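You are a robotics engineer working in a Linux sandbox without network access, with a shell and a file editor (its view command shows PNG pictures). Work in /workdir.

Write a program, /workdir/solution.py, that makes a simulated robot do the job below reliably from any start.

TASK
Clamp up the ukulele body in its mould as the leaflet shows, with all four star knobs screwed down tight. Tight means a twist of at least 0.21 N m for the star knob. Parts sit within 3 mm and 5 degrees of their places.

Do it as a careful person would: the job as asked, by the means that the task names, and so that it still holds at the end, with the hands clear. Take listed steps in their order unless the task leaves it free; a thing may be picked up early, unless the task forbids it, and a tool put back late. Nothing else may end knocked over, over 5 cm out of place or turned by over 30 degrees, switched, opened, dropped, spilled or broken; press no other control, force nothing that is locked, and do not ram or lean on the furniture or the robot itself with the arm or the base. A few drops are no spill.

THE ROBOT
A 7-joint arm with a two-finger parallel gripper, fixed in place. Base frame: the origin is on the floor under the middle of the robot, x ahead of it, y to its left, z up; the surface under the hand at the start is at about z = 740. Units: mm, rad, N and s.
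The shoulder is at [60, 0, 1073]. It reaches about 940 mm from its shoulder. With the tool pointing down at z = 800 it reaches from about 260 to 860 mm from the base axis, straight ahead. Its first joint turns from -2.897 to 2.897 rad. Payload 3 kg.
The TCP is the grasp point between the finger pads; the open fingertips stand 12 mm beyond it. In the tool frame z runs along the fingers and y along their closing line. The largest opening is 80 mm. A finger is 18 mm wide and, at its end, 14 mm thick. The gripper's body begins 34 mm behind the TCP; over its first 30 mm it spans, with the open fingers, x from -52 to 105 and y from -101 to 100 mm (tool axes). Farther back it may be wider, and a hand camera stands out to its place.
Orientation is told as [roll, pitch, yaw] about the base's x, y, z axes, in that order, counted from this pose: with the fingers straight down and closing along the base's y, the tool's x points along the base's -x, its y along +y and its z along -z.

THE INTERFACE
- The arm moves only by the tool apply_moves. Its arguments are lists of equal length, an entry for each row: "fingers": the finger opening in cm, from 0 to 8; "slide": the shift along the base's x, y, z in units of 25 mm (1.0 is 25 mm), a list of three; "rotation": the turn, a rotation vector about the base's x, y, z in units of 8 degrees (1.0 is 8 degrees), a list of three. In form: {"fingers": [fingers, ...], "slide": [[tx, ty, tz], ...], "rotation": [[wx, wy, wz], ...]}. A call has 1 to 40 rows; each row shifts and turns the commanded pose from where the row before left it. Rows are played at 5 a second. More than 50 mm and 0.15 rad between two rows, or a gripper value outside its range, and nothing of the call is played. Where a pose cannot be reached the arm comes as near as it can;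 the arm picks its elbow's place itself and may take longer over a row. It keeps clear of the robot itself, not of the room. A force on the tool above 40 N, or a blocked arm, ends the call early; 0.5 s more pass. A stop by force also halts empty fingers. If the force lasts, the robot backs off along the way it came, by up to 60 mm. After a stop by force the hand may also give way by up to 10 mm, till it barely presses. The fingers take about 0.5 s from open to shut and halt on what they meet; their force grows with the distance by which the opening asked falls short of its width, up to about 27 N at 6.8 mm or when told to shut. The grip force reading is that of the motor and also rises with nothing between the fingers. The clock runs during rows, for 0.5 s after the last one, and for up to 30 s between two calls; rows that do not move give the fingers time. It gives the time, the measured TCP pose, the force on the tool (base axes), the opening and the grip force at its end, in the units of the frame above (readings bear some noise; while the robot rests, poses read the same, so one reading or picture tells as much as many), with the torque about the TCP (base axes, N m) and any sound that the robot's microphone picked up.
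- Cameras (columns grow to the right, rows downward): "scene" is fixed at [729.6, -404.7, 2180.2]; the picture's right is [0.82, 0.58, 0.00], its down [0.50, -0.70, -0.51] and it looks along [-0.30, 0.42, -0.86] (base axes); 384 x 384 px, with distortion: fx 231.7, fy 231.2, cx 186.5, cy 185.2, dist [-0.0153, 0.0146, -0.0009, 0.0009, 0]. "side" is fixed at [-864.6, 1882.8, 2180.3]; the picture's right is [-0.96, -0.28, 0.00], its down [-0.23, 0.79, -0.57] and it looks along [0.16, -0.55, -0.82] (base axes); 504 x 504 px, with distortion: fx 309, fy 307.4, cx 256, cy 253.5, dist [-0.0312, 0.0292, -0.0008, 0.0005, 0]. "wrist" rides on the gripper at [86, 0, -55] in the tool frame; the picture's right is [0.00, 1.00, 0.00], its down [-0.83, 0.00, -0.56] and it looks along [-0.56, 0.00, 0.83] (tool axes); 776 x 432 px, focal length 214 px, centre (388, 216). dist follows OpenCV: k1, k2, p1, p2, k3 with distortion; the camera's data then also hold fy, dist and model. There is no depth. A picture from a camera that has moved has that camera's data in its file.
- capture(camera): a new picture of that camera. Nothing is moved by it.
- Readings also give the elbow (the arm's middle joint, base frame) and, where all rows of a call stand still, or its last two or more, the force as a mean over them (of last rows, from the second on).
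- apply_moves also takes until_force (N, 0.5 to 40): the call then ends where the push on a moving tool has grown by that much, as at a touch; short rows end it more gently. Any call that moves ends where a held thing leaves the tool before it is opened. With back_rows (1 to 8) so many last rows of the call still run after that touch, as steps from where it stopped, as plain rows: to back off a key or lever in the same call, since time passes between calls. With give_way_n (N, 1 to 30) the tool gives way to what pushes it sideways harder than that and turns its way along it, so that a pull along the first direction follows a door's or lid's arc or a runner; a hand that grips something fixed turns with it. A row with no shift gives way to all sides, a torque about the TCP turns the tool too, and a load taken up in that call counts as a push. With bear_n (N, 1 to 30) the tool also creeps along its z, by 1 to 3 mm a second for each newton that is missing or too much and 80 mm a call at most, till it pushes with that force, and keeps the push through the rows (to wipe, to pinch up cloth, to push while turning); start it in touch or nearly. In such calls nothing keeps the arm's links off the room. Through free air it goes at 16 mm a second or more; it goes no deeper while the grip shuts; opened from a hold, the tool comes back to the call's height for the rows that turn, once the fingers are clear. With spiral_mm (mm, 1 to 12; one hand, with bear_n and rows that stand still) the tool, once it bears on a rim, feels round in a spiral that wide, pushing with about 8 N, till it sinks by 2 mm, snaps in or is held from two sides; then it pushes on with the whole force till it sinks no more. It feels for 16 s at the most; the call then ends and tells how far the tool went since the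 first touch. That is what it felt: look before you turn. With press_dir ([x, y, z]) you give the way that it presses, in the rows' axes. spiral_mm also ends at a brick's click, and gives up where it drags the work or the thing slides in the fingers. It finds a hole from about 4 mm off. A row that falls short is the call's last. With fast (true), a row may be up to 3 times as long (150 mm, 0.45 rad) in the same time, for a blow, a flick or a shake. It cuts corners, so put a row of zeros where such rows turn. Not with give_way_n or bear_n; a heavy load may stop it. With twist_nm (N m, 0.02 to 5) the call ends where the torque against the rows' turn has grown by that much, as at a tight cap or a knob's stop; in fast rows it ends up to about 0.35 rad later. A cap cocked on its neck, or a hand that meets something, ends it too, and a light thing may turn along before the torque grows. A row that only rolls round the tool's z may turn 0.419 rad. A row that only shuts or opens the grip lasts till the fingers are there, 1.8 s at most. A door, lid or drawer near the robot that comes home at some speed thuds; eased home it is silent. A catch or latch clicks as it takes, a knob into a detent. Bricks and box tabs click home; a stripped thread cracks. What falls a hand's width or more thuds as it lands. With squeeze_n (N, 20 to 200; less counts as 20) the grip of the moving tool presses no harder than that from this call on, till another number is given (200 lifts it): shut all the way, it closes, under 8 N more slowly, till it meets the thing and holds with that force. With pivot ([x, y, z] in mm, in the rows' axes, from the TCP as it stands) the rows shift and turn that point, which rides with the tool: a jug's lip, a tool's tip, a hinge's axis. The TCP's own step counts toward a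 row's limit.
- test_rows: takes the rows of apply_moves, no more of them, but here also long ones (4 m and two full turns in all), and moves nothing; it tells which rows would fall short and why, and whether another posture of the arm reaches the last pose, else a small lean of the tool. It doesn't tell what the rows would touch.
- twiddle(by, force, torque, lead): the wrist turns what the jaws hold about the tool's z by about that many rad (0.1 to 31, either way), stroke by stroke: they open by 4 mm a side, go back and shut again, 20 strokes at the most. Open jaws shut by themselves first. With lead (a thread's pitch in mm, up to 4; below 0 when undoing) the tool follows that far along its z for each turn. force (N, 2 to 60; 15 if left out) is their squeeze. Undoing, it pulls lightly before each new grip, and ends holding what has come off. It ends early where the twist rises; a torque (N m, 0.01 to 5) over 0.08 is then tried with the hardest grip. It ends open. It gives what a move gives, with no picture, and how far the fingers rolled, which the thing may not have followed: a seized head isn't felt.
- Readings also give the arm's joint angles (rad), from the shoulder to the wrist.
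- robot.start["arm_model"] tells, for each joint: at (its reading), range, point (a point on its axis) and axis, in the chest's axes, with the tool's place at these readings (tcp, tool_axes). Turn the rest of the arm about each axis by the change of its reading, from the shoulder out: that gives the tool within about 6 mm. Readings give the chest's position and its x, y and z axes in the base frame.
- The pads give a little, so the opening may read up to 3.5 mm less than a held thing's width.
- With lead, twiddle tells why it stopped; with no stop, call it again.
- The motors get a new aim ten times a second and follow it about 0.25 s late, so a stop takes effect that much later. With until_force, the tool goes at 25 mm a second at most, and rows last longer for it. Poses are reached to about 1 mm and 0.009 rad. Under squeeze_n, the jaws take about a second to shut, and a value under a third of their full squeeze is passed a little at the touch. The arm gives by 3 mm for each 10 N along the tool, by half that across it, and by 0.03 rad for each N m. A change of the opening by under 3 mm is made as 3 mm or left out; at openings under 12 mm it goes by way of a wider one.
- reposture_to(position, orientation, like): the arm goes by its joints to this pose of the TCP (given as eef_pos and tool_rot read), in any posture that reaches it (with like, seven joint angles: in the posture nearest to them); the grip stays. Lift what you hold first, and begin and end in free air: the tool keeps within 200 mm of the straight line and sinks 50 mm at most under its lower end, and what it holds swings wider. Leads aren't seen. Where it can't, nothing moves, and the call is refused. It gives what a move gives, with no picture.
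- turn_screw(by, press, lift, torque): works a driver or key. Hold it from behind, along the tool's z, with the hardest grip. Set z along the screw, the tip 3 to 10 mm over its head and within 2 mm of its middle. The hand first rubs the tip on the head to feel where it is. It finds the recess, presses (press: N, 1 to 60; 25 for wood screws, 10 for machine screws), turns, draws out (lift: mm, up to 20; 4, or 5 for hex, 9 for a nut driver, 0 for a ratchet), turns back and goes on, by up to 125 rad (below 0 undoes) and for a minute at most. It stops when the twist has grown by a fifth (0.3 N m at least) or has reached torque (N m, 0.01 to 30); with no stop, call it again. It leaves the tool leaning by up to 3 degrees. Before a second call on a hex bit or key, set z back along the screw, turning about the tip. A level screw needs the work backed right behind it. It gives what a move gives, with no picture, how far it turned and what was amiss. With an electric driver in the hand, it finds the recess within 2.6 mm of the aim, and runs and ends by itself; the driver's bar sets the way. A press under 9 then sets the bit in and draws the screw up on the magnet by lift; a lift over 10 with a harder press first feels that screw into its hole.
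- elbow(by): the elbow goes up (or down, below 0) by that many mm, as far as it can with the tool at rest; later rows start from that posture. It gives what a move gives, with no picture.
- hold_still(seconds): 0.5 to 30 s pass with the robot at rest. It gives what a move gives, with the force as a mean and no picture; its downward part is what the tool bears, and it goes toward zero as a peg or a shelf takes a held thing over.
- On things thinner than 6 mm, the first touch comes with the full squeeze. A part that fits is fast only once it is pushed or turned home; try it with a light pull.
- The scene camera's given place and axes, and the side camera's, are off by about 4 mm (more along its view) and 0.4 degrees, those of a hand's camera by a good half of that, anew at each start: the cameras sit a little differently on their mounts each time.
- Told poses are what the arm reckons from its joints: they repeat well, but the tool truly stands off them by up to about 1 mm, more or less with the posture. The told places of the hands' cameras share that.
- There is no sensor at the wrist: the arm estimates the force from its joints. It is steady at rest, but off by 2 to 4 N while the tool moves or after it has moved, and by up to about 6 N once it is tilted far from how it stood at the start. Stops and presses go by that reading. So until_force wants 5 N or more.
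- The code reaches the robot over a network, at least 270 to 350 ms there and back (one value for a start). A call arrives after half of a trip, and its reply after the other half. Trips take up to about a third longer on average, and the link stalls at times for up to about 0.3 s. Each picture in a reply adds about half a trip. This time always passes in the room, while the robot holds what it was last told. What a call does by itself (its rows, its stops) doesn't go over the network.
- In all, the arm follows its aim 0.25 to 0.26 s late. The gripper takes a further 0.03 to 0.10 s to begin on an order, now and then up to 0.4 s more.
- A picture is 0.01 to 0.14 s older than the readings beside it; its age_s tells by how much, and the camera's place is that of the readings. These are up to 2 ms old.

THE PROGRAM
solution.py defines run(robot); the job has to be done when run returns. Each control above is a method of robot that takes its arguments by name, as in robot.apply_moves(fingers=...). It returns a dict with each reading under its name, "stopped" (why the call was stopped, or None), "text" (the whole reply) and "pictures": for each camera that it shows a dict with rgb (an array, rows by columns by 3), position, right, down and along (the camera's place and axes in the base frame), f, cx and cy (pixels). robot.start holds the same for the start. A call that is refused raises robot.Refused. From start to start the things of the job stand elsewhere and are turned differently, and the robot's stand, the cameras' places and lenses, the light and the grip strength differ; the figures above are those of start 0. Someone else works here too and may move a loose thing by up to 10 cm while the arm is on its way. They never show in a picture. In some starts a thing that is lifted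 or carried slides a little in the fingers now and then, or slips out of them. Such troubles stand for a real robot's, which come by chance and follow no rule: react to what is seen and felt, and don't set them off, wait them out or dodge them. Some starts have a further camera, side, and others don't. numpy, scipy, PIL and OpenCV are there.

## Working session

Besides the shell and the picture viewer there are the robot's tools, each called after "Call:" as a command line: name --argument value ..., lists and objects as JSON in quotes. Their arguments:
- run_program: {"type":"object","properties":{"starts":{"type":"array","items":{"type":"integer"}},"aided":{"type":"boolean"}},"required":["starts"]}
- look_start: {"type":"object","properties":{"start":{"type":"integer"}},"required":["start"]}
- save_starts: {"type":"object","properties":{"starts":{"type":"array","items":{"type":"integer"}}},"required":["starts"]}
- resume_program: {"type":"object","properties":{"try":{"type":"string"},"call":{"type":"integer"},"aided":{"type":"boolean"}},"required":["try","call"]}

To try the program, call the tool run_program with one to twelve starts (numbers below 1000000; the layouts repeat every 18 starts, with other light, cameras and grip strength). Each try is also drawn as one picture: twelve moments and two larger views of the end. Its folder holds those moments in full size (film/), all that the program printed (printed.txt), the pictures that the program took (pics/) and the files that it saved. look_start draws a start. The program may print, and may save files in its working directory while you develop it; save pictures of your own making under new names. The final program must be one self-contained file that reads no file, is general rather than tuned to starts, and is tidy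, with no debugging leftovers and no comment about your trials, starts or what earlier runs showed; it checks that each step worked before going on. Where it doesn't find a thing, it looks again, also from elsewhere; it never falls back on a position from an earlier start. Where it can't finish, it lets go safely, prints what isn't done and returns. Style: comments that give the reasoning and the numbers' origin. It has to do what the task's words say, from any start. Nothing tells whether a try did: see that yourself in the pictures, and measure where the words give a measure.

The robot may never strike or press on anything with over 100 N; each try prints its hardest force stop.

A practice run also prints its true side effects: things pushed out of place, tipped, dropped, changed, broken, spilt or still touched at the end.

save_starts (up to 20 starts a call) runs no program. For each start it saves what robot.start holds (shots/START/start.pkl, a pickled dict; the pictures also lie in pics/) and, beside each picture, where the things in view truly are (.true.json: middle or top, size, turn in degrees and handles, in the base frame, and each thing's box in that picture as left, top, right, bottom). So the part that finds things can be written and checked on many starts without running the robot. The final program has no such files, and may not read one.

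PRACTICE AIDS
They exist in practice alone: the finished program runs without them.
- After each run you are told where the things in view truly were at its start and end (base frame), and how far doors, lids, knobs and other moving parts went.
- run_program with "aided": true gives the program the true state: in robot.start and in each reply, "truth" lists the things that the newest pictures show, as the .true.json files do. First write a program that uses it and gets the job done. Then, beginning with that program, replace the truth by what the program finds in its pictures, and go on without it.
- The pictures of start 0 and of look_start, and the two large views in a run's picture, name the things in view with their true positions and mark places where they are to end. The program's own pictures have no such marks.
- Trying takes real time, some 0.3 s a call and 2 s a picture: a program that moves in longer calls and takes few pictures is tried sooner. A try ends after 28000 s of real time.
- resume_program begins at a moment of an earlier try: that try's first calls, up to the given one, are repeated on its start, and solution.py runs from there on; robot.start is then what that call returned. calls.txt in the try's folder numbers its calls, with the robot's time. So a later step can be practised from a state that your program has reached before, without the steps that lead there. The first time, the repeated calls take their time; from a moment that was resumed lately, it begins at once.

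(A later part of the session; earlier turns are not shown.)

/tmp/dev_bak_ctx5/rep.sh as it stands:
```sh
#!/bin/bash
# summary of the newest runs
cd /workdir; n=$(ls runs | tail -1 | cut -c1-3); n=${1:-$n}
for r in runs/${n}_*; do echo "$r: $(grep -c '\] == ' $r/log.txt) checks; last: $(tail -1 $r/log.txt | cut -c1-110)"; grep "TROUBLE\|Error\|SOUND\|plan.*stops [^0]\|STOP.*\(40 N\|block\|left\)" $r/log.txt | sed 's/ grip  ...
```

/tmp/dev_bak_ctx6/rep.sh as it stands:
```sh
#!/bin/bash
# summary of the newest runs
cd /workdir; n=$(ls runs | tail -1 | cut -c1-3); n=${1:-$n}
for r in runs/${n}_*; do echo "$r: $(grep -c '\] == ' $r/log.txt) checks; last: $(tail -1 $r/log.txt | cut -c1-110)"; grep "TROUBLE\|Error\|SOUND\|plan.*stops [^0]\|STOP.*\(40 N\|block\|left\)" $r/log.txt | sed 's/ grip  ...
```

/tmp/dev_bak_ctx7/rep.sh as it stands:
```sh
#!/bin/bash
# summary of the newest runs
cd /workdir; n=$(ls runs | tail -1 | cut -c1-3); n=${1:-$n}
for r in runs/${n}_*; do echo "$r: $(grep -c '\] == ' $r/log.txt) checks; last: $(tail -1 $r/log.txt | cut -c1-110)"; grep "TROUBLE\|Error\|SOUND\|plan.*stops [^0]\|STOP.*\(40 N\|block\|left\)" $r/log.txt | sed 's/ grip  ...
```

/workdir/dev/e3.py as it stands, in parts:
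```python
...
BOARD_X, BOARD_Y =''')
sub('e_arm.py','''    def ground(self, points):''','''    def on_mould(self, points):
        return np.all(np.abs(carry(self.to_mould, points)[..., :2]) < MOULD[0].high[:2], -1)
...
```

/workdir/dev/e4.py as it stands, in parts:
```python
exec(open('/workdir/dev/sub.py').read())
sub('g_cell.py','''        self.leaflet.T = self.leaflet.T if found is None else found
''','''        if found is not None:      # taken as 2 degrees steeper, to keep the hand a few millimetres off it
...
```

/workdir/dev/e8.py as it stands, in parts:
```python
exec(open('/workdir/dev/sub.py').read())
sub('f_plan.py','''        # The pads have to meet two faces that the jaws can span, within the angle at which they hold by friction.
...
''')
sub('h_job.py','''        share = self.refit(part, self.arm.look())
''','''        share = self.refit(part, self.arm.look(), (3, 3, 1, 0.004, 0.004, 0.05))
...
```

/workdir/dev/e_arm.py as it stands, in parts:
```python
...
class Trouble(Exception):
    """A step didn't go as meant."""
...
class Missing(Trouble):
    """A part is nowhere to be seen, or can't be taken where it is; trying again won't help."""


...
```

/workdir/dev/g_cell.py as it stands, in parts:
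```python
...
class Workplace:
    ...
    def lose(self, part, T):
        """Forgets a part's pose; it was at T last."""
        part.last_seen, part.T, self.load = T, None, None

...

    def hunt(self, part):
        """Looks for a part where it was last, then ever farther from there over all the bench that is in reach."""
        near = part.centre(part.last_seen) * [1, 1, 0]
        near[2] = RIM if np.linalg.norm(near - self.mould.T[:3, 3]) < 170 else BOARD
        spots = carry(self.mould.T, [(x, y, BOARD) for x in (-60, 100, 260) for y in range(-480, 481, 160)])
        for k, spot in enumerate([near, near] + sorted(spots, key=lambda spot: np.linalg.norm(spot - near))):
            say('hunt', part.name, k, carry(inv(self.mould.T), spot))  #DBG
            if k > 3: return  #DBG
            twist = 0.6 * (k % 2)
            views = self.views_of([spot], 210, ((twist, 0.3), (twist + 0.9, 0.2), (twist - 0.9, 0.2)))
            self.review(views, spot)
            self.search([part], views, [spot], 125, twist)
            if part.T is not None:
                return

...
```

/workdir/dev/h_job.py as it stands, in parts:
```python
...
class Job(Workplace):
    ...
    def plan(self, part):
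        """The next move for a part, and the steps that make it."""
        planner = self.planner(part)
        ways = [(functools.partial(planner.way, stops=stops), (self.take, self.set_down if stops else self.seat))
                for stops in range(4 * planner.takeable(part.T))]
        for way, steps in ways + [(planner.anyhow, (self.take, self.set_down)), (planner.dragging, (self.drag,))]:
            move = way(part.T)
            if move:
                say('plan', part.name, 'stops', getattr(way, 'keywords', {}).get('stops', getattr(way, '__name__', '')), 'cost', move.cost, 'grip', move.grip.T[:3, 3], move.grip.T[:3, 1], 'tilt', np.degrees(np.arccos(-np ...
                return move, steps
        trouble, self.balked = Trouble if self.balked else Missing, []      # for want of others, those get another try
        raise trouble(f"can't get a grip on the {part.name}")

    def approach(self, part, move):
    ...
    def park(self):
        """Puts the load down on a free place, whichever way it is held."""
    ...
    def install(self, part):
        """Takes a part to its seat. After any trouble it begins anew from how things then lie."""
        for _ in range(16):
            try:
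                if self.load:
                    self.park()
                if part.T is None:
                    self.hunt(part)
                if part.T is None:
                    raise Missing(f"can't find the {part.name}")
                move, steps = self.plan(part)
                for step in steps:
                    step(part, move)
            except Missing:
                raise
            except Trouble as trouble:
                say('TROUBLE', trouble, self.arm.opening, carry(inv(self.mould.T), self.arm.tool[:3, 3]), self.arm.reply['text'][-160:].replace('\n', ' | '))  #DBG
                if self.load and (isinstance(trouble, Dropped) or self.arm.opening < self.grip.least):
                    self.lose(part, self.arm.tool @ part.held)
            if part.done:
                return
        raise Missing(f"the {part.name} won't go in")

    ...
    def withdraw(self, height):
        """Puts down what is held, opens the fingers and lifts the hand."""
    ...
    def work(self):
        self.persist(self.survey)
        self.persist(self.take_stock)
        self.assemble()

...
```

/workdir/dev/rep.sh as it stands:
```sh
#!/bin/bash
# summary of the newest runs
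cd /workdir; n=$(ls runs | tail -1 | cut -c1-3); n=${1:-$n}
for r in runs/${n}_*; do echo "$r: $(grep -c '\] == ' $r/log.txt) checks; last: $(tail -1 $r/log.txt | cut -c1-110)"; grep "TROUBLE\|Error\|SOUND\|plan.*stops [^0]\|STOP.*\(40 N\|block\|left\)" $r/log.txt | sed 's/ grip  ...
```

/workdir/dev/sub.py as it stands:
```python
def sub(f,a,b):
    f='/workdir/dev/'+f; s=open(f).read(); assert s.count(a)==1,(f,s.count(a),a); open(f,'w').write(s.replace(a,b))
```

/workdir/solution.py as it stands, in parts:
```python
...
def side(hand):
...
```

Call:
resume_program --try "029_start13" --call 139

```text
start 13: the program ran to its end; ended at 621 s after 115 calls; force stops 0; side effects: none; picture: runs/031_start13/film.png
truly, at the start (base frame, mm): bent side middle [627.0, -322.0, 778.0], turned 180.0 degrees; bent side middle [627.0, -208.0, 778.0], turned 180.0 degrees; neck block middle [785.0, -226.0, 778.0], turned -68.0 degrees; tail block middle [850.0, -128.0, 778.0], turned 120.0 degrees; waist spreader middle [894.0, -300.0, 749.0], turned -99.0 degrees; medium brace middle [775.0, -408.0, 766.0], turned -90.0 degrees; short brace middle [775.0, -325.0, 766.0], turned 0.0 degrees; long brace middle [595.0, -408.0, 766.0], turned -90.0 degrees; soundboard middle [660.0, 288.0, 768.0], turned 0.0 degrees; clamp bar middle [785.0, 20.0, 787.0], turned 0.0 degrees; clamp bar middle [837.0, 20.0, 787.0], turned 0.0 degrees; thick washer middle [570.0, 402.0, 764.0], turned -90.0 degrees; thick washer middle [640.0, 402.0, 764.0], turned -90.0 degrees; thick washer middle [710.0, 402.0, 764.0], turned -90.0 degrees; star knob middle [489.0, 501.0, 749.0], turned -85.0 degrees; star knob middle [474.0, 478.0, 755.0], turned -112.0 degrees
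truly, at the end (base frame, mm): bent side middle [671.0, 20.0, 787.0], turned -90.0 degrees; bent side middle [586.0, 21.0, 787.0], turned -90.0 degrees; neck block middle [628.0, -80.0, 787.0], turned -89.0 degrees; tail block middle [628.0, 124.0, 787.0], turned -91.0 degrees; waist spreader middle [629.0, -7.0, 774.0], turned -90.0 degrees; medium brace middle [775.0, -408.0, 766.0], turned -90.0 degrees; short brace middle [775.0, -325.0, 766.0], turned 0.0 degrees; long brace middle [595.0, -408.0, 766.0], turned -90.0 degrees; soundboard middle [660.0, 288.0, 768.0], turned 0.0 degrees; clamp bar middle [785.0, 20.0, 787.0], turned 0.0 degrees; clamp bar middle [837.0, 20.0, 787.0], turned 0.0 degrees; thick washer middle [640.0, 402.0, 764.0], turned -90.0 degrees; thick washer middle [710.0, 402.0, 764.0], turned -90.0 degrees; thick washer middle [780.0, 402.0, 764.0], turned -90.0 degrees; star knob middle [489.0, 501.0, 749.0], turned -85.0 degrees; star knob middle [474.0, 478.0, 755.0], turned -112.0 degrees
done
```

```bash
cd /workdir; grep -v "guesses\|hop\|review\|hunt" runs/031_start13/log.txt | cut -c1-170 | head -70
```

```text
[0 c139 14s] drag 78.63 [ 0.   70.    0.52] -84.08 -5.83 26 [-15.45  24.24  -1.22] [ 3.57 19.98] 42.0
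[0 c139 14s] plan waist spreader stops dragging cost -78.63 grip [-15.45  24.24  -1.22] [-0.91  0.   -0.41] tilt [42. 42.]
[1 c142 18s]   refit waist spreader [-1.14  0.64 -0.34  0.05  0.   -0.14] 0.97
[1 c144 19s]    STOP apply_moves stopped in row 7: the force on the tool changed by as much as was asked; the commanded pose now lies on the row's line, as far along as t
[1 c144 19s]   touch [ 1.54 -0.5   0.91  0.04 -0.23  0.05]
[1 c145 20s]   pressed [-2.1  2.4  4.6] [ 0.94 -0.6   0.91 -0.09 -0.19 -0.01]
[1 c146 22s]   dragged [-1.9 -1.1  4.3] [-2.12 -1.04  0.26 -0.11 -0.15 -0.05] [-0.52  1.4   0.37  0.92 -0.59  0.16 -3.01]
[1 c148 23s]   expected [ 266.77 -249.88  749.3 ] [-0.25  0.97  0.  ]
[4 c159 36s] found waist spreader 0.92 at [ 270.2 -254.2  749.3] up [ 0.  1. -0.] x [-0.05  1.    0.  ]
[4 c159 38s] plan waist spreader stops anyhow cost 12.17 grip [-19.36  15.91  -3.95] [-0.39 -0.25 -0.89] tilt [32.31 32.31]
[5 c164 42s]   refit waist spreader [-0.98  0.66 -0.73  0.03  0.02  0.09] 0.91
[5 c167 44s]   gripped 24.1 [ 3.2 -1.6  2.8] [ 0.84 -0.07  1.63 -0.29  0.12 -0.35]
[6 c173 51s]    STOP apply_moves stopped in row 8: the force on the tool changed by as much as was asked; the commanded pose now lies on the row's line, as far along as t
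[6 c173 51s]   set down stopped in row 8:  [-2.5 -0.9  2.1] [ 0.86 -0.23  2.39 -0.02 -0.03 -0.12]
[7 c177 52s]   refit waist spreader [-0.29  1.01  0.01 -0.08  0.13  2.55] 0.18
[10 c188 64s] found waist spreader 0.93 at [ -71.8 -277.8  762. ] up [0. 1. 0.] x [-0.4   0.92  0.  ]
[10 c188 66s] plan waist spreader stops 2 cost 11.03 grip [  2.12 -11.42   0.  ] [0. 0. 1.] tilt [45. 45.]
[11 c191 69s]   refit waist spreader [-0.19 -0.29 -0.3   0.12  0.05  0.27] 0.86
[11 c194 70s]   gripped 23.8 [-2.2 -1.5  1. ] [ 0.08  0.09 -0.12  0.28  0.12  0.12]
[12 c200 77s]   held [-1.35  0.01  1.59] [-0.28  0.47  0.14] 0.91 23.8
[12 c202 79s]   set down None [-1.  -0.4  0.6] [-0.03  0.31  0.42 -0.17  0.02  0.07]
[13 c206 81s]   refit waist spreader [ 0.95 -0.69  1.05 -0.7   0.28 -9.02] 0.56
[16 c215 94s] found waist spreader 0.81 at [ -81.1 -271.4  800.5] up [ 1. -0. -0.] x [ 0. -0.  1.]
[16 c215 95s] plan waist spreader stops 1 cost 5.38 grip [-1.76  0.    8.43] [0. 1. 0.] tilt [54. 36.]
[17 c218 99s]   refit waist spreader [-0.19  0.22 -0.55 -0.06  0.02  0.2 ] 0.95
[17 c221 100s]   gripped 18.5 [-2.4 -1.   0.5] [ 0.24 -0.2   0.09 -0.01 -0.01 -0.02]
[18 c225 105s]   held [-1.57  0.06 -4.2 ] [ 0.02 -5.34 -0.03] 0.76 18.5
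[18 c227 107s]    STOP apply_moves stopped in row 4: the force on the tool changed by as much as was asked; the commanded pose now lies on the row's line, as far along as
[18 c227 107s]   set down stopped in row 4:  [-1.7 -0.6  1.3] [ 0.18 -0.63  4.58 -0.23 -0.05  0.07]
[19 c231 109s]   refit waist spreader [ 0.75 -0.14 -0.33 -0.1  -0.05 -0.33] 0.94
[19 c231 109s] plan waist spreader stops 0 cost 1.73 grip [ 0.  0. 12.] [-0. -1. -0.] tilt [0. 0.]
[20 c234 111s]   refit waist spreader [-0.81 -0.07 -0.25 -0.07  0.   -0.12] 0.98
[20 c237 112s]   gripped 18.5 [0.3 0.  0.4] [-0.33  0.51 -0.25 -0.05  0.23  0.12]
[21 c241 115s]   held [-0.48  0.   -0.87] [-0.07 -0.38  0.02] 0.93 18.5
[21 c241 116s]   mould [ 0.07 -0.1   0.42] [0.1  0.1  0.02] 0.89
[22 c247 120s]   held [ 1.46 -0.01 -0.95] [0.01 0.49 0.09] 0.91 18.5
[22 c247 120s]   enter 0 None [-1.2 -1.4  0.9] heights -3.3 -2.4 [-1.78  0.26 11.15 -0.1   0.52 -0.07]
[22 c248 120s]   down None [-4.3 -1.1  1.4] [-0.14 -0.42  0.85 -0.04  0.29 -0.07]
[23 c252 122s]   refit waist spreader [-0.3  -0.06 -0.02  0.    0.02 -0.1 ] 0.96
[23 c252 122s]   refit waist spreader [-0.75  0.34 -0.26 -0.03  0.23 -0.04] 0.97
[23 c252 122s] == waist spreader 0.96 0.97 [-0.3  -0.06 -0.02  0.    0.02 -0.1 ] [-0.89 -0.09  0.59 -0.08  0.52 -0.11]
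```

```bash
cd /workdir; cat > dev/z_run.py <<'E'

def run(robot):
    job = Job(robot)
    try:
        job.work()
        print("The body is clamped up in its mould, and all four star knobs are tight.")
    except (Trouble, robot.Refused) as trouble:
        left = [f"fit the {part.name}" for part in job.parts if not part.done] + ["tighten the star knobs"]
        print(f"Not finished: {trouble}. Still to do: {', '.join(left)}.")
    try:
        job.withdraw(100)
    except (Trouble, robot.Refused) as trouble:
        print(f"The hand may not be clear of the work: {trouble}.")
E
cat > dev/final.sh <<'E'
#!/bin/bash
cd /workdir; cat dev/[a-w]_*.py dev/z_run.py | grep -v '#DBG$' | cat -s > /tmp/final0.py
python3 - <<'P'
import re
s=open('/tmp/final0.py').read()
# two blank lines before top-level definitions and section heads
s=re.sub(r'\n+(?=(def |class |@|# -{20,}\n# \w))','\n\n\n',s)
s=re.sub(r'(# -{20,})\n\n\n(?=def |class )',r'\1\n',s)
s=re.sub(r'(\n    [^\n]*\n)\n(?=[A-Za-z#])',r'\1\n\n',s)
open('/workdir/solution.py','w').write(s)
P
python3 -m py_compile solution.py; python3 -m pyflakes solution.py 2>/dev/null; wc solution.py
E
chmod +x dev/final.sh; cat > dev/e9.py <<'E'
exec(open('/workdir/dev/sub.py').read())
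sub('h_job.py','''        trouble, self.balked = Trouble if self.balked else Missing, []      # for want of others, those get another try
        raise trouble(f"can't get a grip on the {part.name}")
''','''        # A new look may show it otherwise, and for want of others the failed grips get another try.
        self.balked = []
        self.lose(part, part.T)
        raise Trouble(f"can't get a grip on the {part.name}")
''')
sub('h_job.py','''        for _ in range(16):
            try:
                if self.load:
                    self.park()
                if part.T is None:
                    self.hunt(part)
''','''        for attempt in range(20):
            try:
                if self.load:
                    self.park()
                if part.T is None:
                    self.hunt(part, attempt)
''')
sub('h_job.py','''        raise Missing(f"the {part.name} won't go in")''','''        raise Missing(f"the {part.name} can't be got into its seat")''')
sub('g_cell.py','''    def hunt(self, part):
        """Looks for a part where it was last, then ever farther from there over all the bench that is in reach."""''','''    def hunt(self, part, attempt):
        """Looks for a part where it was last, then ever farther from there over all the bench that is in reach.
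        Each look is from a somewhat different side."""''')
sub('g_cell.py','twist = 0.6 * (k % 2)','twist = 0.3 * ((2 * k + attempt) % 3)')
sub('g_cell.py','if k > 3: return  #DBG','if k > 7: return  #DBG')
sub('e_arm.py',"""A part is nowhere to be seen, or can't be taken where it is; trying again won't help.""","""Trying again won't help.""")
E
python3 dev/e9.py; sed -i 's/Missing/Stuck/g' dev/[a-w]_*.py dev/x9.py; dev/final.sh; python3 -c "import pyflakes" ; dev/build.sh dev/x4.py
```

```text
  2022  14624 108739 solution.py
Traceback (most recent call last):
  File "<string>", line 1, in <module>
    import pyflakes
ModuleNotFoundError: No module named 'pyflakes'
```

Call:
run_program --starts '[36,39,48,43]'

```text
start 36: the program ran to its end; ended at 2335 s after 1119 calls; force stops 0; side effects: none; picture: runs/032_start36/film.png
truly, at the start (base frame, mm): bent side middle [427.0, -322.0, 778.0], turned 180.0 degrees; bent side middle [427.0, -208.0, 778.0], turned 180.0 degrees; neck block middle [712.0, -249.0, 751.0], turned -167.0 degrees; tail block middle [705.0, -140.0, 747.0], turned -85.0 degrees; waist spreader middle [692.0, -382.0, 749.0], turned -101.0 degrees; medium brace middle [575.0, -408.0, 766.0], turned -90.0 degrees; short brace middle [575.0, -325.0, 766.0], turned 0.0 degrees; long brace middle [395.0, -408.0, 766.0], turned -90.0 degrees; soundboard middle [460.0, 288.0, 768.0], turned 0.0 degrees; clamp bar middle [585.0, 20.0, 787.0], turned 0.0 degrees; clamp bar middle [637.0, 20.0, 787.0], turned 0.0 degrees; thick washer middle [370.0, 402.0, 764.0], turned -90.0 degrees; thick washer middle [440.0, 402.0, 764.0], turned -90.0 degrees; thick washer middle [510.0, 402.0, 764.0], turned -90.0 degrees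; thick washer middle [580.0, 402.0, 764.0], turned -90.0 degrees; star knob middle [357.0, 494.0, 752.0], turned -86.0 degrees
truly, at the end (base frame, mm): bent side middle [470.0, 20.0, 787.0], turned -90.0 degrees; bent side middle [386.0, 20.0, 787.0], turned -90.0 degrees; neck block middle [428.0, -81.0, 787.0], turned 89.0 degrees; waist spreader middle [428.0, -7.0, 774.0], turned 90.0 degrees; soundboard middle [428.0, 20.0, 813.0], turned -90.0 degrees; clamp bar middle [429.0, 77.0, 822.0], turned -90.0 degrees; clamp bar middle [428.0, -55.0, 822.0], turned -90.0 degrees; thick washer middle [326.0, 76.0, 831.0], turned -115.0 degrees; thick washer middle [325.0, -55.0, 831.0], turned -103.0 degrees; star knob middle [325.0, -54.0, 842.0], turned -156.0 degrees; star knob middle [325.0, 76.0, 842.0], turned 99.0 degrees; body mould middle [428.0, 20.0, 800.0], turned -90.0 degrees; mould workboard middle [475.0, 20.0, 759.0], turned -90.0 degrees
); t=r.get('text','')
                   ~^^^^^
           ~~~~~~~~~~~~^^
Refused: row 1 steps farther than a row can; nothing moved

start 39: the program ran to its end; ended at 1740 s after 852 calls; force stops 0; side effects: none; picture: runs/032_start39/film.png
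truly, at the start (base frame, mm): bent side middle [427.0, -272.0, 778.0], turned -180.0 degrees; bent side middle [427.0, -157.0, 778.0], turned -180.0 degrees; neck block middle [619.0, -172.0, 778.0], turned 18.0 degrees; tail block middle [707.0, -181.0, 747.0], turned 43.0 degrees; waist spreader middle [656.0, -278.0, 765.0], turned -34.0 degrees; medium brace middle [575.0, -358.0, 766.0], turned -90.0 degrees; short brace middle [575.0, -275.0, 766.0], turned 0.0 degrees; long brace middle [395.0, -358.0, 766.0], turned -90.0 degrees; soundboard middle [460.0, 338.0, 768.0], turned 0.0 degrees; clamp bar middle [585.0, 70.0, 787.0], turned 0.0 degrees; clamp bar middle [637.0, 70.0, 787.0], turned 0.0 degrees; thick washer middle [440.0, 452.0, 764.0], turned -90.0 degrees; thick washer middle [510.0, 452.0, 764.0], turned -90.0 degrees; thick washer middle [580.0, 452.0, 764.0], turned -90.0 degrees; star knob middle [422.0, 525.0, 762.0], turned -37.0 degrees; star knob middle [475.0, 502.0, 762.0], turned -90.0 degrees
truly, at the end (base frame, mm): bent side middle [470.0, 70.0, 787.0], turned -90.0 degrees; bent side middle [385.0, 70.0, 787.0], turned -90.0 degrees; neck block middle [427.0, -31.0, 787.0], turned 91.0 degrees; tail block middle [427.0, 174.0, 787.0], turned -89.0 degrees; waist spreader middle [428.0, 44.0, 774.0], turned -90.0 degrees; medium brace middle [427.0, -10.0, 806.0], turned -90.0 degrees; short brace middle [427.0, 62.0, 806.0], turned -90.0 degrees; long brace middle [427.0, 125.0, 806.0], turned -90.0 degrees; soundboard middle [428.0, 71.0, 813.0], turned -90.0 degrees; clamp bar middle [427.0, 126.0, 822.0], turned -90.0 degrees; clamp bar middle [427.0, -4.0, 822.0], turned -90.0 degrees; thick washer middle [531.0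, 126.0, 831.0], turned 157.0 degrees; thick washer middle [530.0, -5.0, 832.0], turned 180.0 degrees; star knob middle [530.0, -4.0, 843.0], turned 80.0 degrees; star knob middle [324.0, 126.0, 843.0], turned 21.0 degrees; star knob middle [324.0, -4.0, 843.0], turned -100.0 degrees
); t=r.get('text','')
                   ~^^^^^
           ~~~~~~~~~~~~^^
Refused: row 1 steps farther than a row can; nothing moved

start 48: the program ran to its end; ended at 2137 s after 1051 calls; force stops 1, the hardest at 40 N; side effects: none; picture: runs/032_start48/film.png
truly, at the start (base frame, mm): bent side middle [427.0, -372.0, 778.0], turned 180.0 degrees; bent side middle [427.0, -258.0, 778.0], turned -180.0 degrees; neck block middle [590.0, -294.0, 778.0], turned -102.0 degrees; tail block middle [680.0, -428.0, 765.0], turned -91.0 degrees; waist spreader middle [658.0, -340.0, 765.0], turned 27.0 degrees; medium brace middle [575.0, -458.0, 766.0], turned -90.0 degrees; short brace middle [575.0, -375.0, 766.0], turned 0.0 degrees; long brace middle [395.0, -458.0, 766.0], turned -90.0 degrees; soundboard middle [460.0, 238.0, 768.0], turned 0.0 degrees; clamp bar middle [585.0, -30.0, 787.0], turned 0.0 degrees; clamp bar middle [637.0, -30.0, 787.0], turned 0.0 degrees; thick washer middle [370.0, 352.0, 764.0], turned -90.0 degrees; thick washer middle [440.0, 352.0, 764.0], turned -90.0 degrees; thick washer middle [510.0, 352.0, 764.0], turned -90.0 degrees; thick washer middle [580.0, 352.0, 764.0], turned -90.0 degrees; star knob middle [459.0, 392.0, 762.0], turned -88.0 degrees
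truly, at the end (base frame, mm): bent side middle [470.0, -31.0, 787.0], turned -90.0 degrees; bent side middle [386.0, -30.0, 787.0], turned -90.0 degrees; neck block middle [427.0, -131.0, 787.0], turned -90.0 degrees; tail block middle [429.0, 74.0, 787.0], turned -91.0 degrees; waist spreader middle [428.0, -58.0, 774.0], turned 90.0 degrees; long brace middle [428.0, 24.0, 806.0], turned -90.0 degrees; soundboard middle [428.0, -31.0, 813.0], turned -90.0 degrees; clamp bar middle [427.0, 26.0, 822.0], turned -91.0 degrees; clamp bar middle [427.0, -103.0, 822.0], turned -90.0 degrees; thick washer middle [531.0, 25.0, 831.0], turned -97.0 degrees; thick washer middle [325.0, -103.0, 831.0], turned -114.0 degrees; star knob middle [324.0, -104.0, 842.0], turned 59.0 degrees; star knob middle [531.0, 25.0, 842.0], turned 54.0 degrees; star knob middle [530.0, -105.0, 842.0], turned 122.0 degrees; body mould middle [428.0, -31.0, 800.0], turned -90.0 degrees; mould workboard middle [475.0, -30.0, 759.0], turned -90.0 degrees
truly, parts that move: care kit box right side turns from 90 (shut) to 0 (open) degrees: 0 at the start, 0 to 0 on the way, 0 at the end
done

start 43: the program ran to its end; ended at 2028 s after 1021 calls; force stops 0; side effects: none; picture: runs/032_start43/film.png
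truly, at the start (base frame, mm): bent side middle [565.0, 109.0, 778.0], turned -135.0 degrees; bent side middle [484.0, 190.0, 778.0], turned -135.0 degrees; neck block middle [723.0, 336.0, 751.0], turned -116.0 degrees; tail block middle [763.0, 308.0, 747.0], turned -125.0 degrees; waist spreader middle [704.0, 244.0, 765.0], turned 45.0 degrees; medium brace middle [730.0, 153.0, 766.0], turned -45.0 degrees; short brace middle [672.0, 212.0, 766.0], turned 45.0 degrees; long brace middle [603.0, 26.0, 766.0], turned -45.0 degrees; soundboard middle [157.0, 564.0, 768.0], turned 45.0 degrees; clamp bar middle [435.0, 463.0, 787.0], turned 45.0 degrees; clamp bar middle [472.0, 500.0, 787.0], turned 45.0 degrees; star knob middle [-43.0, 609.0, 762.0], turned -10.0 degrees; star knob middle [2.0, 641.0, 762.0], turned -45.0 degrees; star knob middle [23.0, 693.0, 762.0], turned -62.0 degrees; star knob middle [136.0, 782.0, 762.0], turned 20.0 degrees; body mould middle [324.0, 352.0, 800.0], turned -45.0 degrees
truly, at the end (base frame, mm): bent side middle [354.0, 382.0, 787.0], turned -45.0 degrees; bent side middle [294.0, 322.0, 787.0], turned -45.0 degrees; neck block middle [395.0, 281.0, 787.0], turned 135.0 degrees; tail block middle [250.0, 426.0, 787.0], turned -45.0 degrees; waist spreader middle [343.0, 334.0, 774.0], turned -45.0 degrees; soundboard middle [325.0, 352.0, 813.0], turned -45.0 degrees; clamp bar middle [285.0, 391.0, 822.0], turned -45.0 degrees; clamp bar middle [376.0, 299.0, 822.0], turned -45.0 degrees; thick washer middle [357.0, 464.0, 832.0], turned -164.0 degrees; thick washer middle [211.0, 318.0, 832.0], turned -164.0 degrees; thick washer middle [304.0, 227.0, 832.0], turned -165.0 degrees; star knob middle [357.0,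 464.0, 843.0], turned 178.0 degrees; star knob middle [212.0, 319.0, 843.0], turned -65.0 degrees; star knob middle [449.0, 372.0, 843.0], turned -118.0 degrees; star knob middle [303.0, 227.0, 843.0], turned -137.0 degrees; body mould middle [324.0, 352.0, 800.0], turned -45.0 degrees
done
```

```bash
cd /workdir; dev/rep.sh; grep -h "leaflet" runs/032_*/log.txt
```

```text
runs/032_start36: 19 checks; last: 
[26 c95 245s] plan neck block stops 2 cost 9.33 tilt [0. 0.]
[29 c111 262s] plan neck block stops 1 cost 6.24 tilt [54. 36.]
[36 c146 318s] plan tail block stops 2 cost 10.73 tilt [0. 0.]
[39 c164 341s] plan tail block stops 1 cost 6.86 tilt [54. 36.]
[46 c199 372s] plan waist spreader stops 2 cost 12.0 tilt [54. 36.]
[49 c215 387s] plan waist spreader stops 1 cost 5.87 tilt [45. 45.]
[99 c464 600s]    STOP apply_moves stopped in row 10: the held thing left the tool; the commanded pose is now the measured one [413.6, 255.1
[99 c464 600s] TROUBLE a part slipped from the fingers 0.0 [-14.33 235.23 873.2 ] est axes: [[1.0, 0.0, 0.0], [0.0, 1.0, -0.0001], [0.0, 0.0
[102 c473 629s] plan star knob stops 2 cost 16.79 tilt [54. 36.]
[105 c492 650s] plan star knob stops 1 cost 7.7 tilt [36.    0.87]
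[120 c712 1063s] plan star knob stops 1 cost 7.07 tilt [18.1 36. ]
[130 c799 1239s] plan star knob stops 2 cost 13.61 tilt [36.    0.87]
[133 c815 1256s] plan star knob stops 1 cost 9.71 tilt [17.13 36.  ]
runs/032_start39: 19 checks; last: 
[29 c114 253s] plan tail block stops 1 cost 11.51 tilt [36. 54.]
runs/032_start43: 19 checks; last: [165 c1019 1722s]   knob [   1.57    0.12    0.36    0.71    0.35 -162.86] 0.78
[26 c95 234s] plan neck block stops 2 cost 11.01 tilt [36. 36.]
[29 c112 254s] plan neck block stops 1 cost 5.88 tilt [54. 36.]
[36 c149 304s] plan tail block stops 2 cost 9.74 tilt [0. 0.]
[39 c165 326s] plan tail block stops 1 cost 6.46 tilt [54. 36.]
[73 c337 490s] plan clamp bar stops anyhow cost 7.24 tilt [15. 15.]
[85 c404 601s] TROUBLE the clamp bar doesn't go in 23.4 [-10.39 -75.56 867.  ] 0]
[96 c465 721s] TROUBLE the clamp bar doesn't go in 23.4 [ 11.96 -73.84 864.1 ] 8]
[137 c775 1240s]    STOP apply_moves stopped in row 6: the held thing left the tool; the commanded pose is now the measured one [158.5, 709.
[137 c775 1240s] TROUBLE a part slipped from the fingers 0.0 [135.79 370.35 873.6 ] hest axes: [[1.0, -0.0001, 0.0], [0.0001, 1.0, 0.0], [0.
runs/032_start48: 19 checks; last: [148 c1049 1801s]   knob [   0.22   -2.24   -0.1     0.51   -0.4  -117.34] 0.85
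[8 c24 26s] TROUBLE the mould doesn't look as it should
[64 c266 359s]    STOP apply_moves stopped in row 7: the force on the tool passed its limit at 40 N (the readings are from after the stop); 
[83 c372 513s]    STOP apply_moves stopped in row 6: the held thing left the tool; the commanded pose is now the measured one [407.4, 275.4,
[83 c372 513s]    SOUND heard: thud
[83 c372 513s] TROUBLE a part slipped from the fingers 0.0 [-20.64 305.35 891.  ] 0], [0.0, 0.0, 1.0]] | heard: thud | stops so far: 1, the 
[8 c24 28s] leaflet True [314.65  90.19] -10.27
[8 c24 27s] leaflet True [305.29  72.69] 4.16
[8 c24 27s] leaflet True [252.69 -15.89] 0.07
[16 c50 51s] leaflet True [309.9    1.69] 1.23
```

```bash
cd /workdir; ls dev; wc -l dev/[a-w]_*.py dev/z_run.py; tail -30 runs/032_start36/log.txt; echo ------; tail -30 runs/032_start39/log.txt
```

```text
a_head.py
alltruth.pkl
b_shape.py
base0.py
build.sh
c_parts.py
c_zkit.py
d_vision.py
e1.py
e2.py
e3.py
e4.py
e5.py
e6.py
e7.py
e8.py
e9.py
e_arm.py
f_find.py
f_plan.py
final.sh
fix0.pkl
g_cell.py
h_job.py
leaflets.pkl
lib.py
m1.py
m2.py
m3.py
m4.py
m5.py
m6.py
mkstate.py
mlib.py
mould.pkl
old_drag.txt
rep.sh
rep2.sh
sub.py
surv2.pkl
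surveys.pkl
t1.py
t10.py
t11.py
t12.py
t13.py
t14.py
t15.py
t16.py
t17.py
t18.py
t19.py
t2.py
t20.py
t21.py
t22.py
t23.py
t24.py
t25.py
t26.py
t27.py
t28.py
t29.py
t3.py
t30.py
t31.py
t32.py
t33.py
t34.py
t35.py
t36.py
t37.py
t38.py
t39.py
t4.py
t40.py
t41.py
t42.py
t43.py
t44.py
t45.py
t46.py
t47.py
t48.py
t49.py
t5.py
t50.py
t51.py
t52.py
t6.py
t7.py
t8.py
t9.py
tri.py
truth0.py
v1.py
v2.py
vis.py
x1.py
x10.py
x2.py
x3.py
x4.py
x5.py
x6.py
x7.py
x8.py
x9.py
xs.py
z_run.py
    93 dev/a_head.py
   144 dev/b_shape.py
   101 dev/c_parts.py
   179 dev/c_zkit.py
   256 dev/d_vision.py
   335 dev/e_arm.py
   114 dev/f_find.py
   195 dev/f_plan.py
   211 dev/g_cell.py
   412 dev/h_job.py
    13 dev/z_run.py
  2053 total
  File "solution.py", line 2008, in persist
    return step(*arguments)
  File "solution.py", line 1997, in tighten
    tries = [self.wind(knob, 0, deg(25), 0.06) for knob in knobs]
             ~~~~~~~~~^^^^^^^^^^^^^^^^^^^^^^^^
  File "solution.py", line 1960, in wind
    stopped = self.stroke(begin, angle, step)
  File "solution.py", line 1949, in stroke
    arm.glide([raised(screwed(begin, a), PITCH * (a - turned) / (2 * np.pi))
    ~~~~~~~~~^^^^^^^^^^^^^^^^^^^^^^^^^^^^^^^^^^^^^^^^^^^^^^^^^^^^^^^^^^^^^^^
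               for a in np.linspace(turned, 0, int(abs(turned) / most) + 2)[1:]])
               ^^^^^^^^^^^^^^^^^^^^^^^^^^^^^^^^^^^^^^^^^^^^^^^^^^^^^^^^^^^^^^^^^^
  File "solution.py", line 1006, in glide
    self.landed(self.play(poses + poses[-1:] * 2))
                ~~~~~~~~~^^^^^^^^^^^^^^^^^^^^^^^^
  File "solution.py", line 989, in play
    self.note(self.robot.apply_moves(fingers=[self.fingers / 10] * len(rows), slide=(steps[:, :3] / 25).tolist(),
              ~~~~~~~~~~~~~~~~~~~~~~^^^^^^^^^^^^^^^^^^^^^^^^^^^^^^^^^^^^^^^^^^^^^^^^^^^^^^^^^^^^^^^^^^^^^^^^^^^^^
                                     rotation=(steps[:, 3:] / deg(8)).tolist(), **options))
                                     ^^^^^^^^^^^^^^^^^^^^^^^^^^^^^^^^^^^^^^^^^^^^^^^^^^^^^
  File "solution.py", line 2054, in g
    CALLS[0]+=1; r=f(**k); t=r.get('text','')
                   ~^^^^^
           ~~~~~~~~~~~~^^
Refused: row 1 steps farther than a row can; nothing moved

------
  File "solution.py", line 2008, in persist
    return step(*arguments)
  File "solution.py", line 1995, in tighten
    loose = [knob for knob in loose if not self.wind(knob, 3, deg(20), 0.22)[0]]
                                           ~~~~~~~~~^^^^^^^^^^^^^^^^^^^^^^^^
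  File "solution.py", line 1960, in wind
    stopped = self.stroke(begin, angle, step)
  File "solution.py", line 1949, in stroke
    arm.glide([raised(screwed(begin, a), PITCH * (a - turned) / (2 * np.pi))
    ~~~~~~~~~^^^^^^^^^^^^^^^^^^^^^^^^^^^^^^^^^^^^^^^^^^^^^^^^^^^^^^^^^^^^^^^
               for a in np.linspace(turned, 0, int(abs(turned) / most) + 2)[1:]])
               ^^^^^^^^^^^^^^^^^^^^^^^^^^^^^^^^^^^^^^^^^^^^^^^^^^^^^^^^^^^^^^^^^^
  File "solution.py", line 1006, in glide
    self.landed(self.play(poses + poses[-1:] * 2))
                ~~~~~~~~~^^^^^^^^^^^^^^^^^^^^^^^^
  File "solution.py", line 989, in play
    self.note(self.robot.apply_moves(fingers=[self.fingers / 10] * len(rows), slide=(steps[:, :3] / 25).tolist(),
              ~~~~~~~~~~~~~~~~~~~~~~^^^^^^^^^^^^^^^^^^^^^^^^^^^^^^^^^^^^^^^^^^^^^^^^^^^^^^^^^^^^^^^^^^^^^^^^^^^^^
                                     rotation=(steps[:, 3:] / deg(8)).tolist(), **options))
                                     ^^^^^^^^^^^^^^^^^^^^^^^^^^^^^^^^^^^^^^^^^^^^^^^^^^^^^
  File "solution.py", line 2054, in g
    CALLS[0]+=1; r=f(**k); t=r.get('text','')
                   ~^^^^^
           ~~~~~~~~~~~~^^
Refused: row 1 steps farther than a row can; nothing moved
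```

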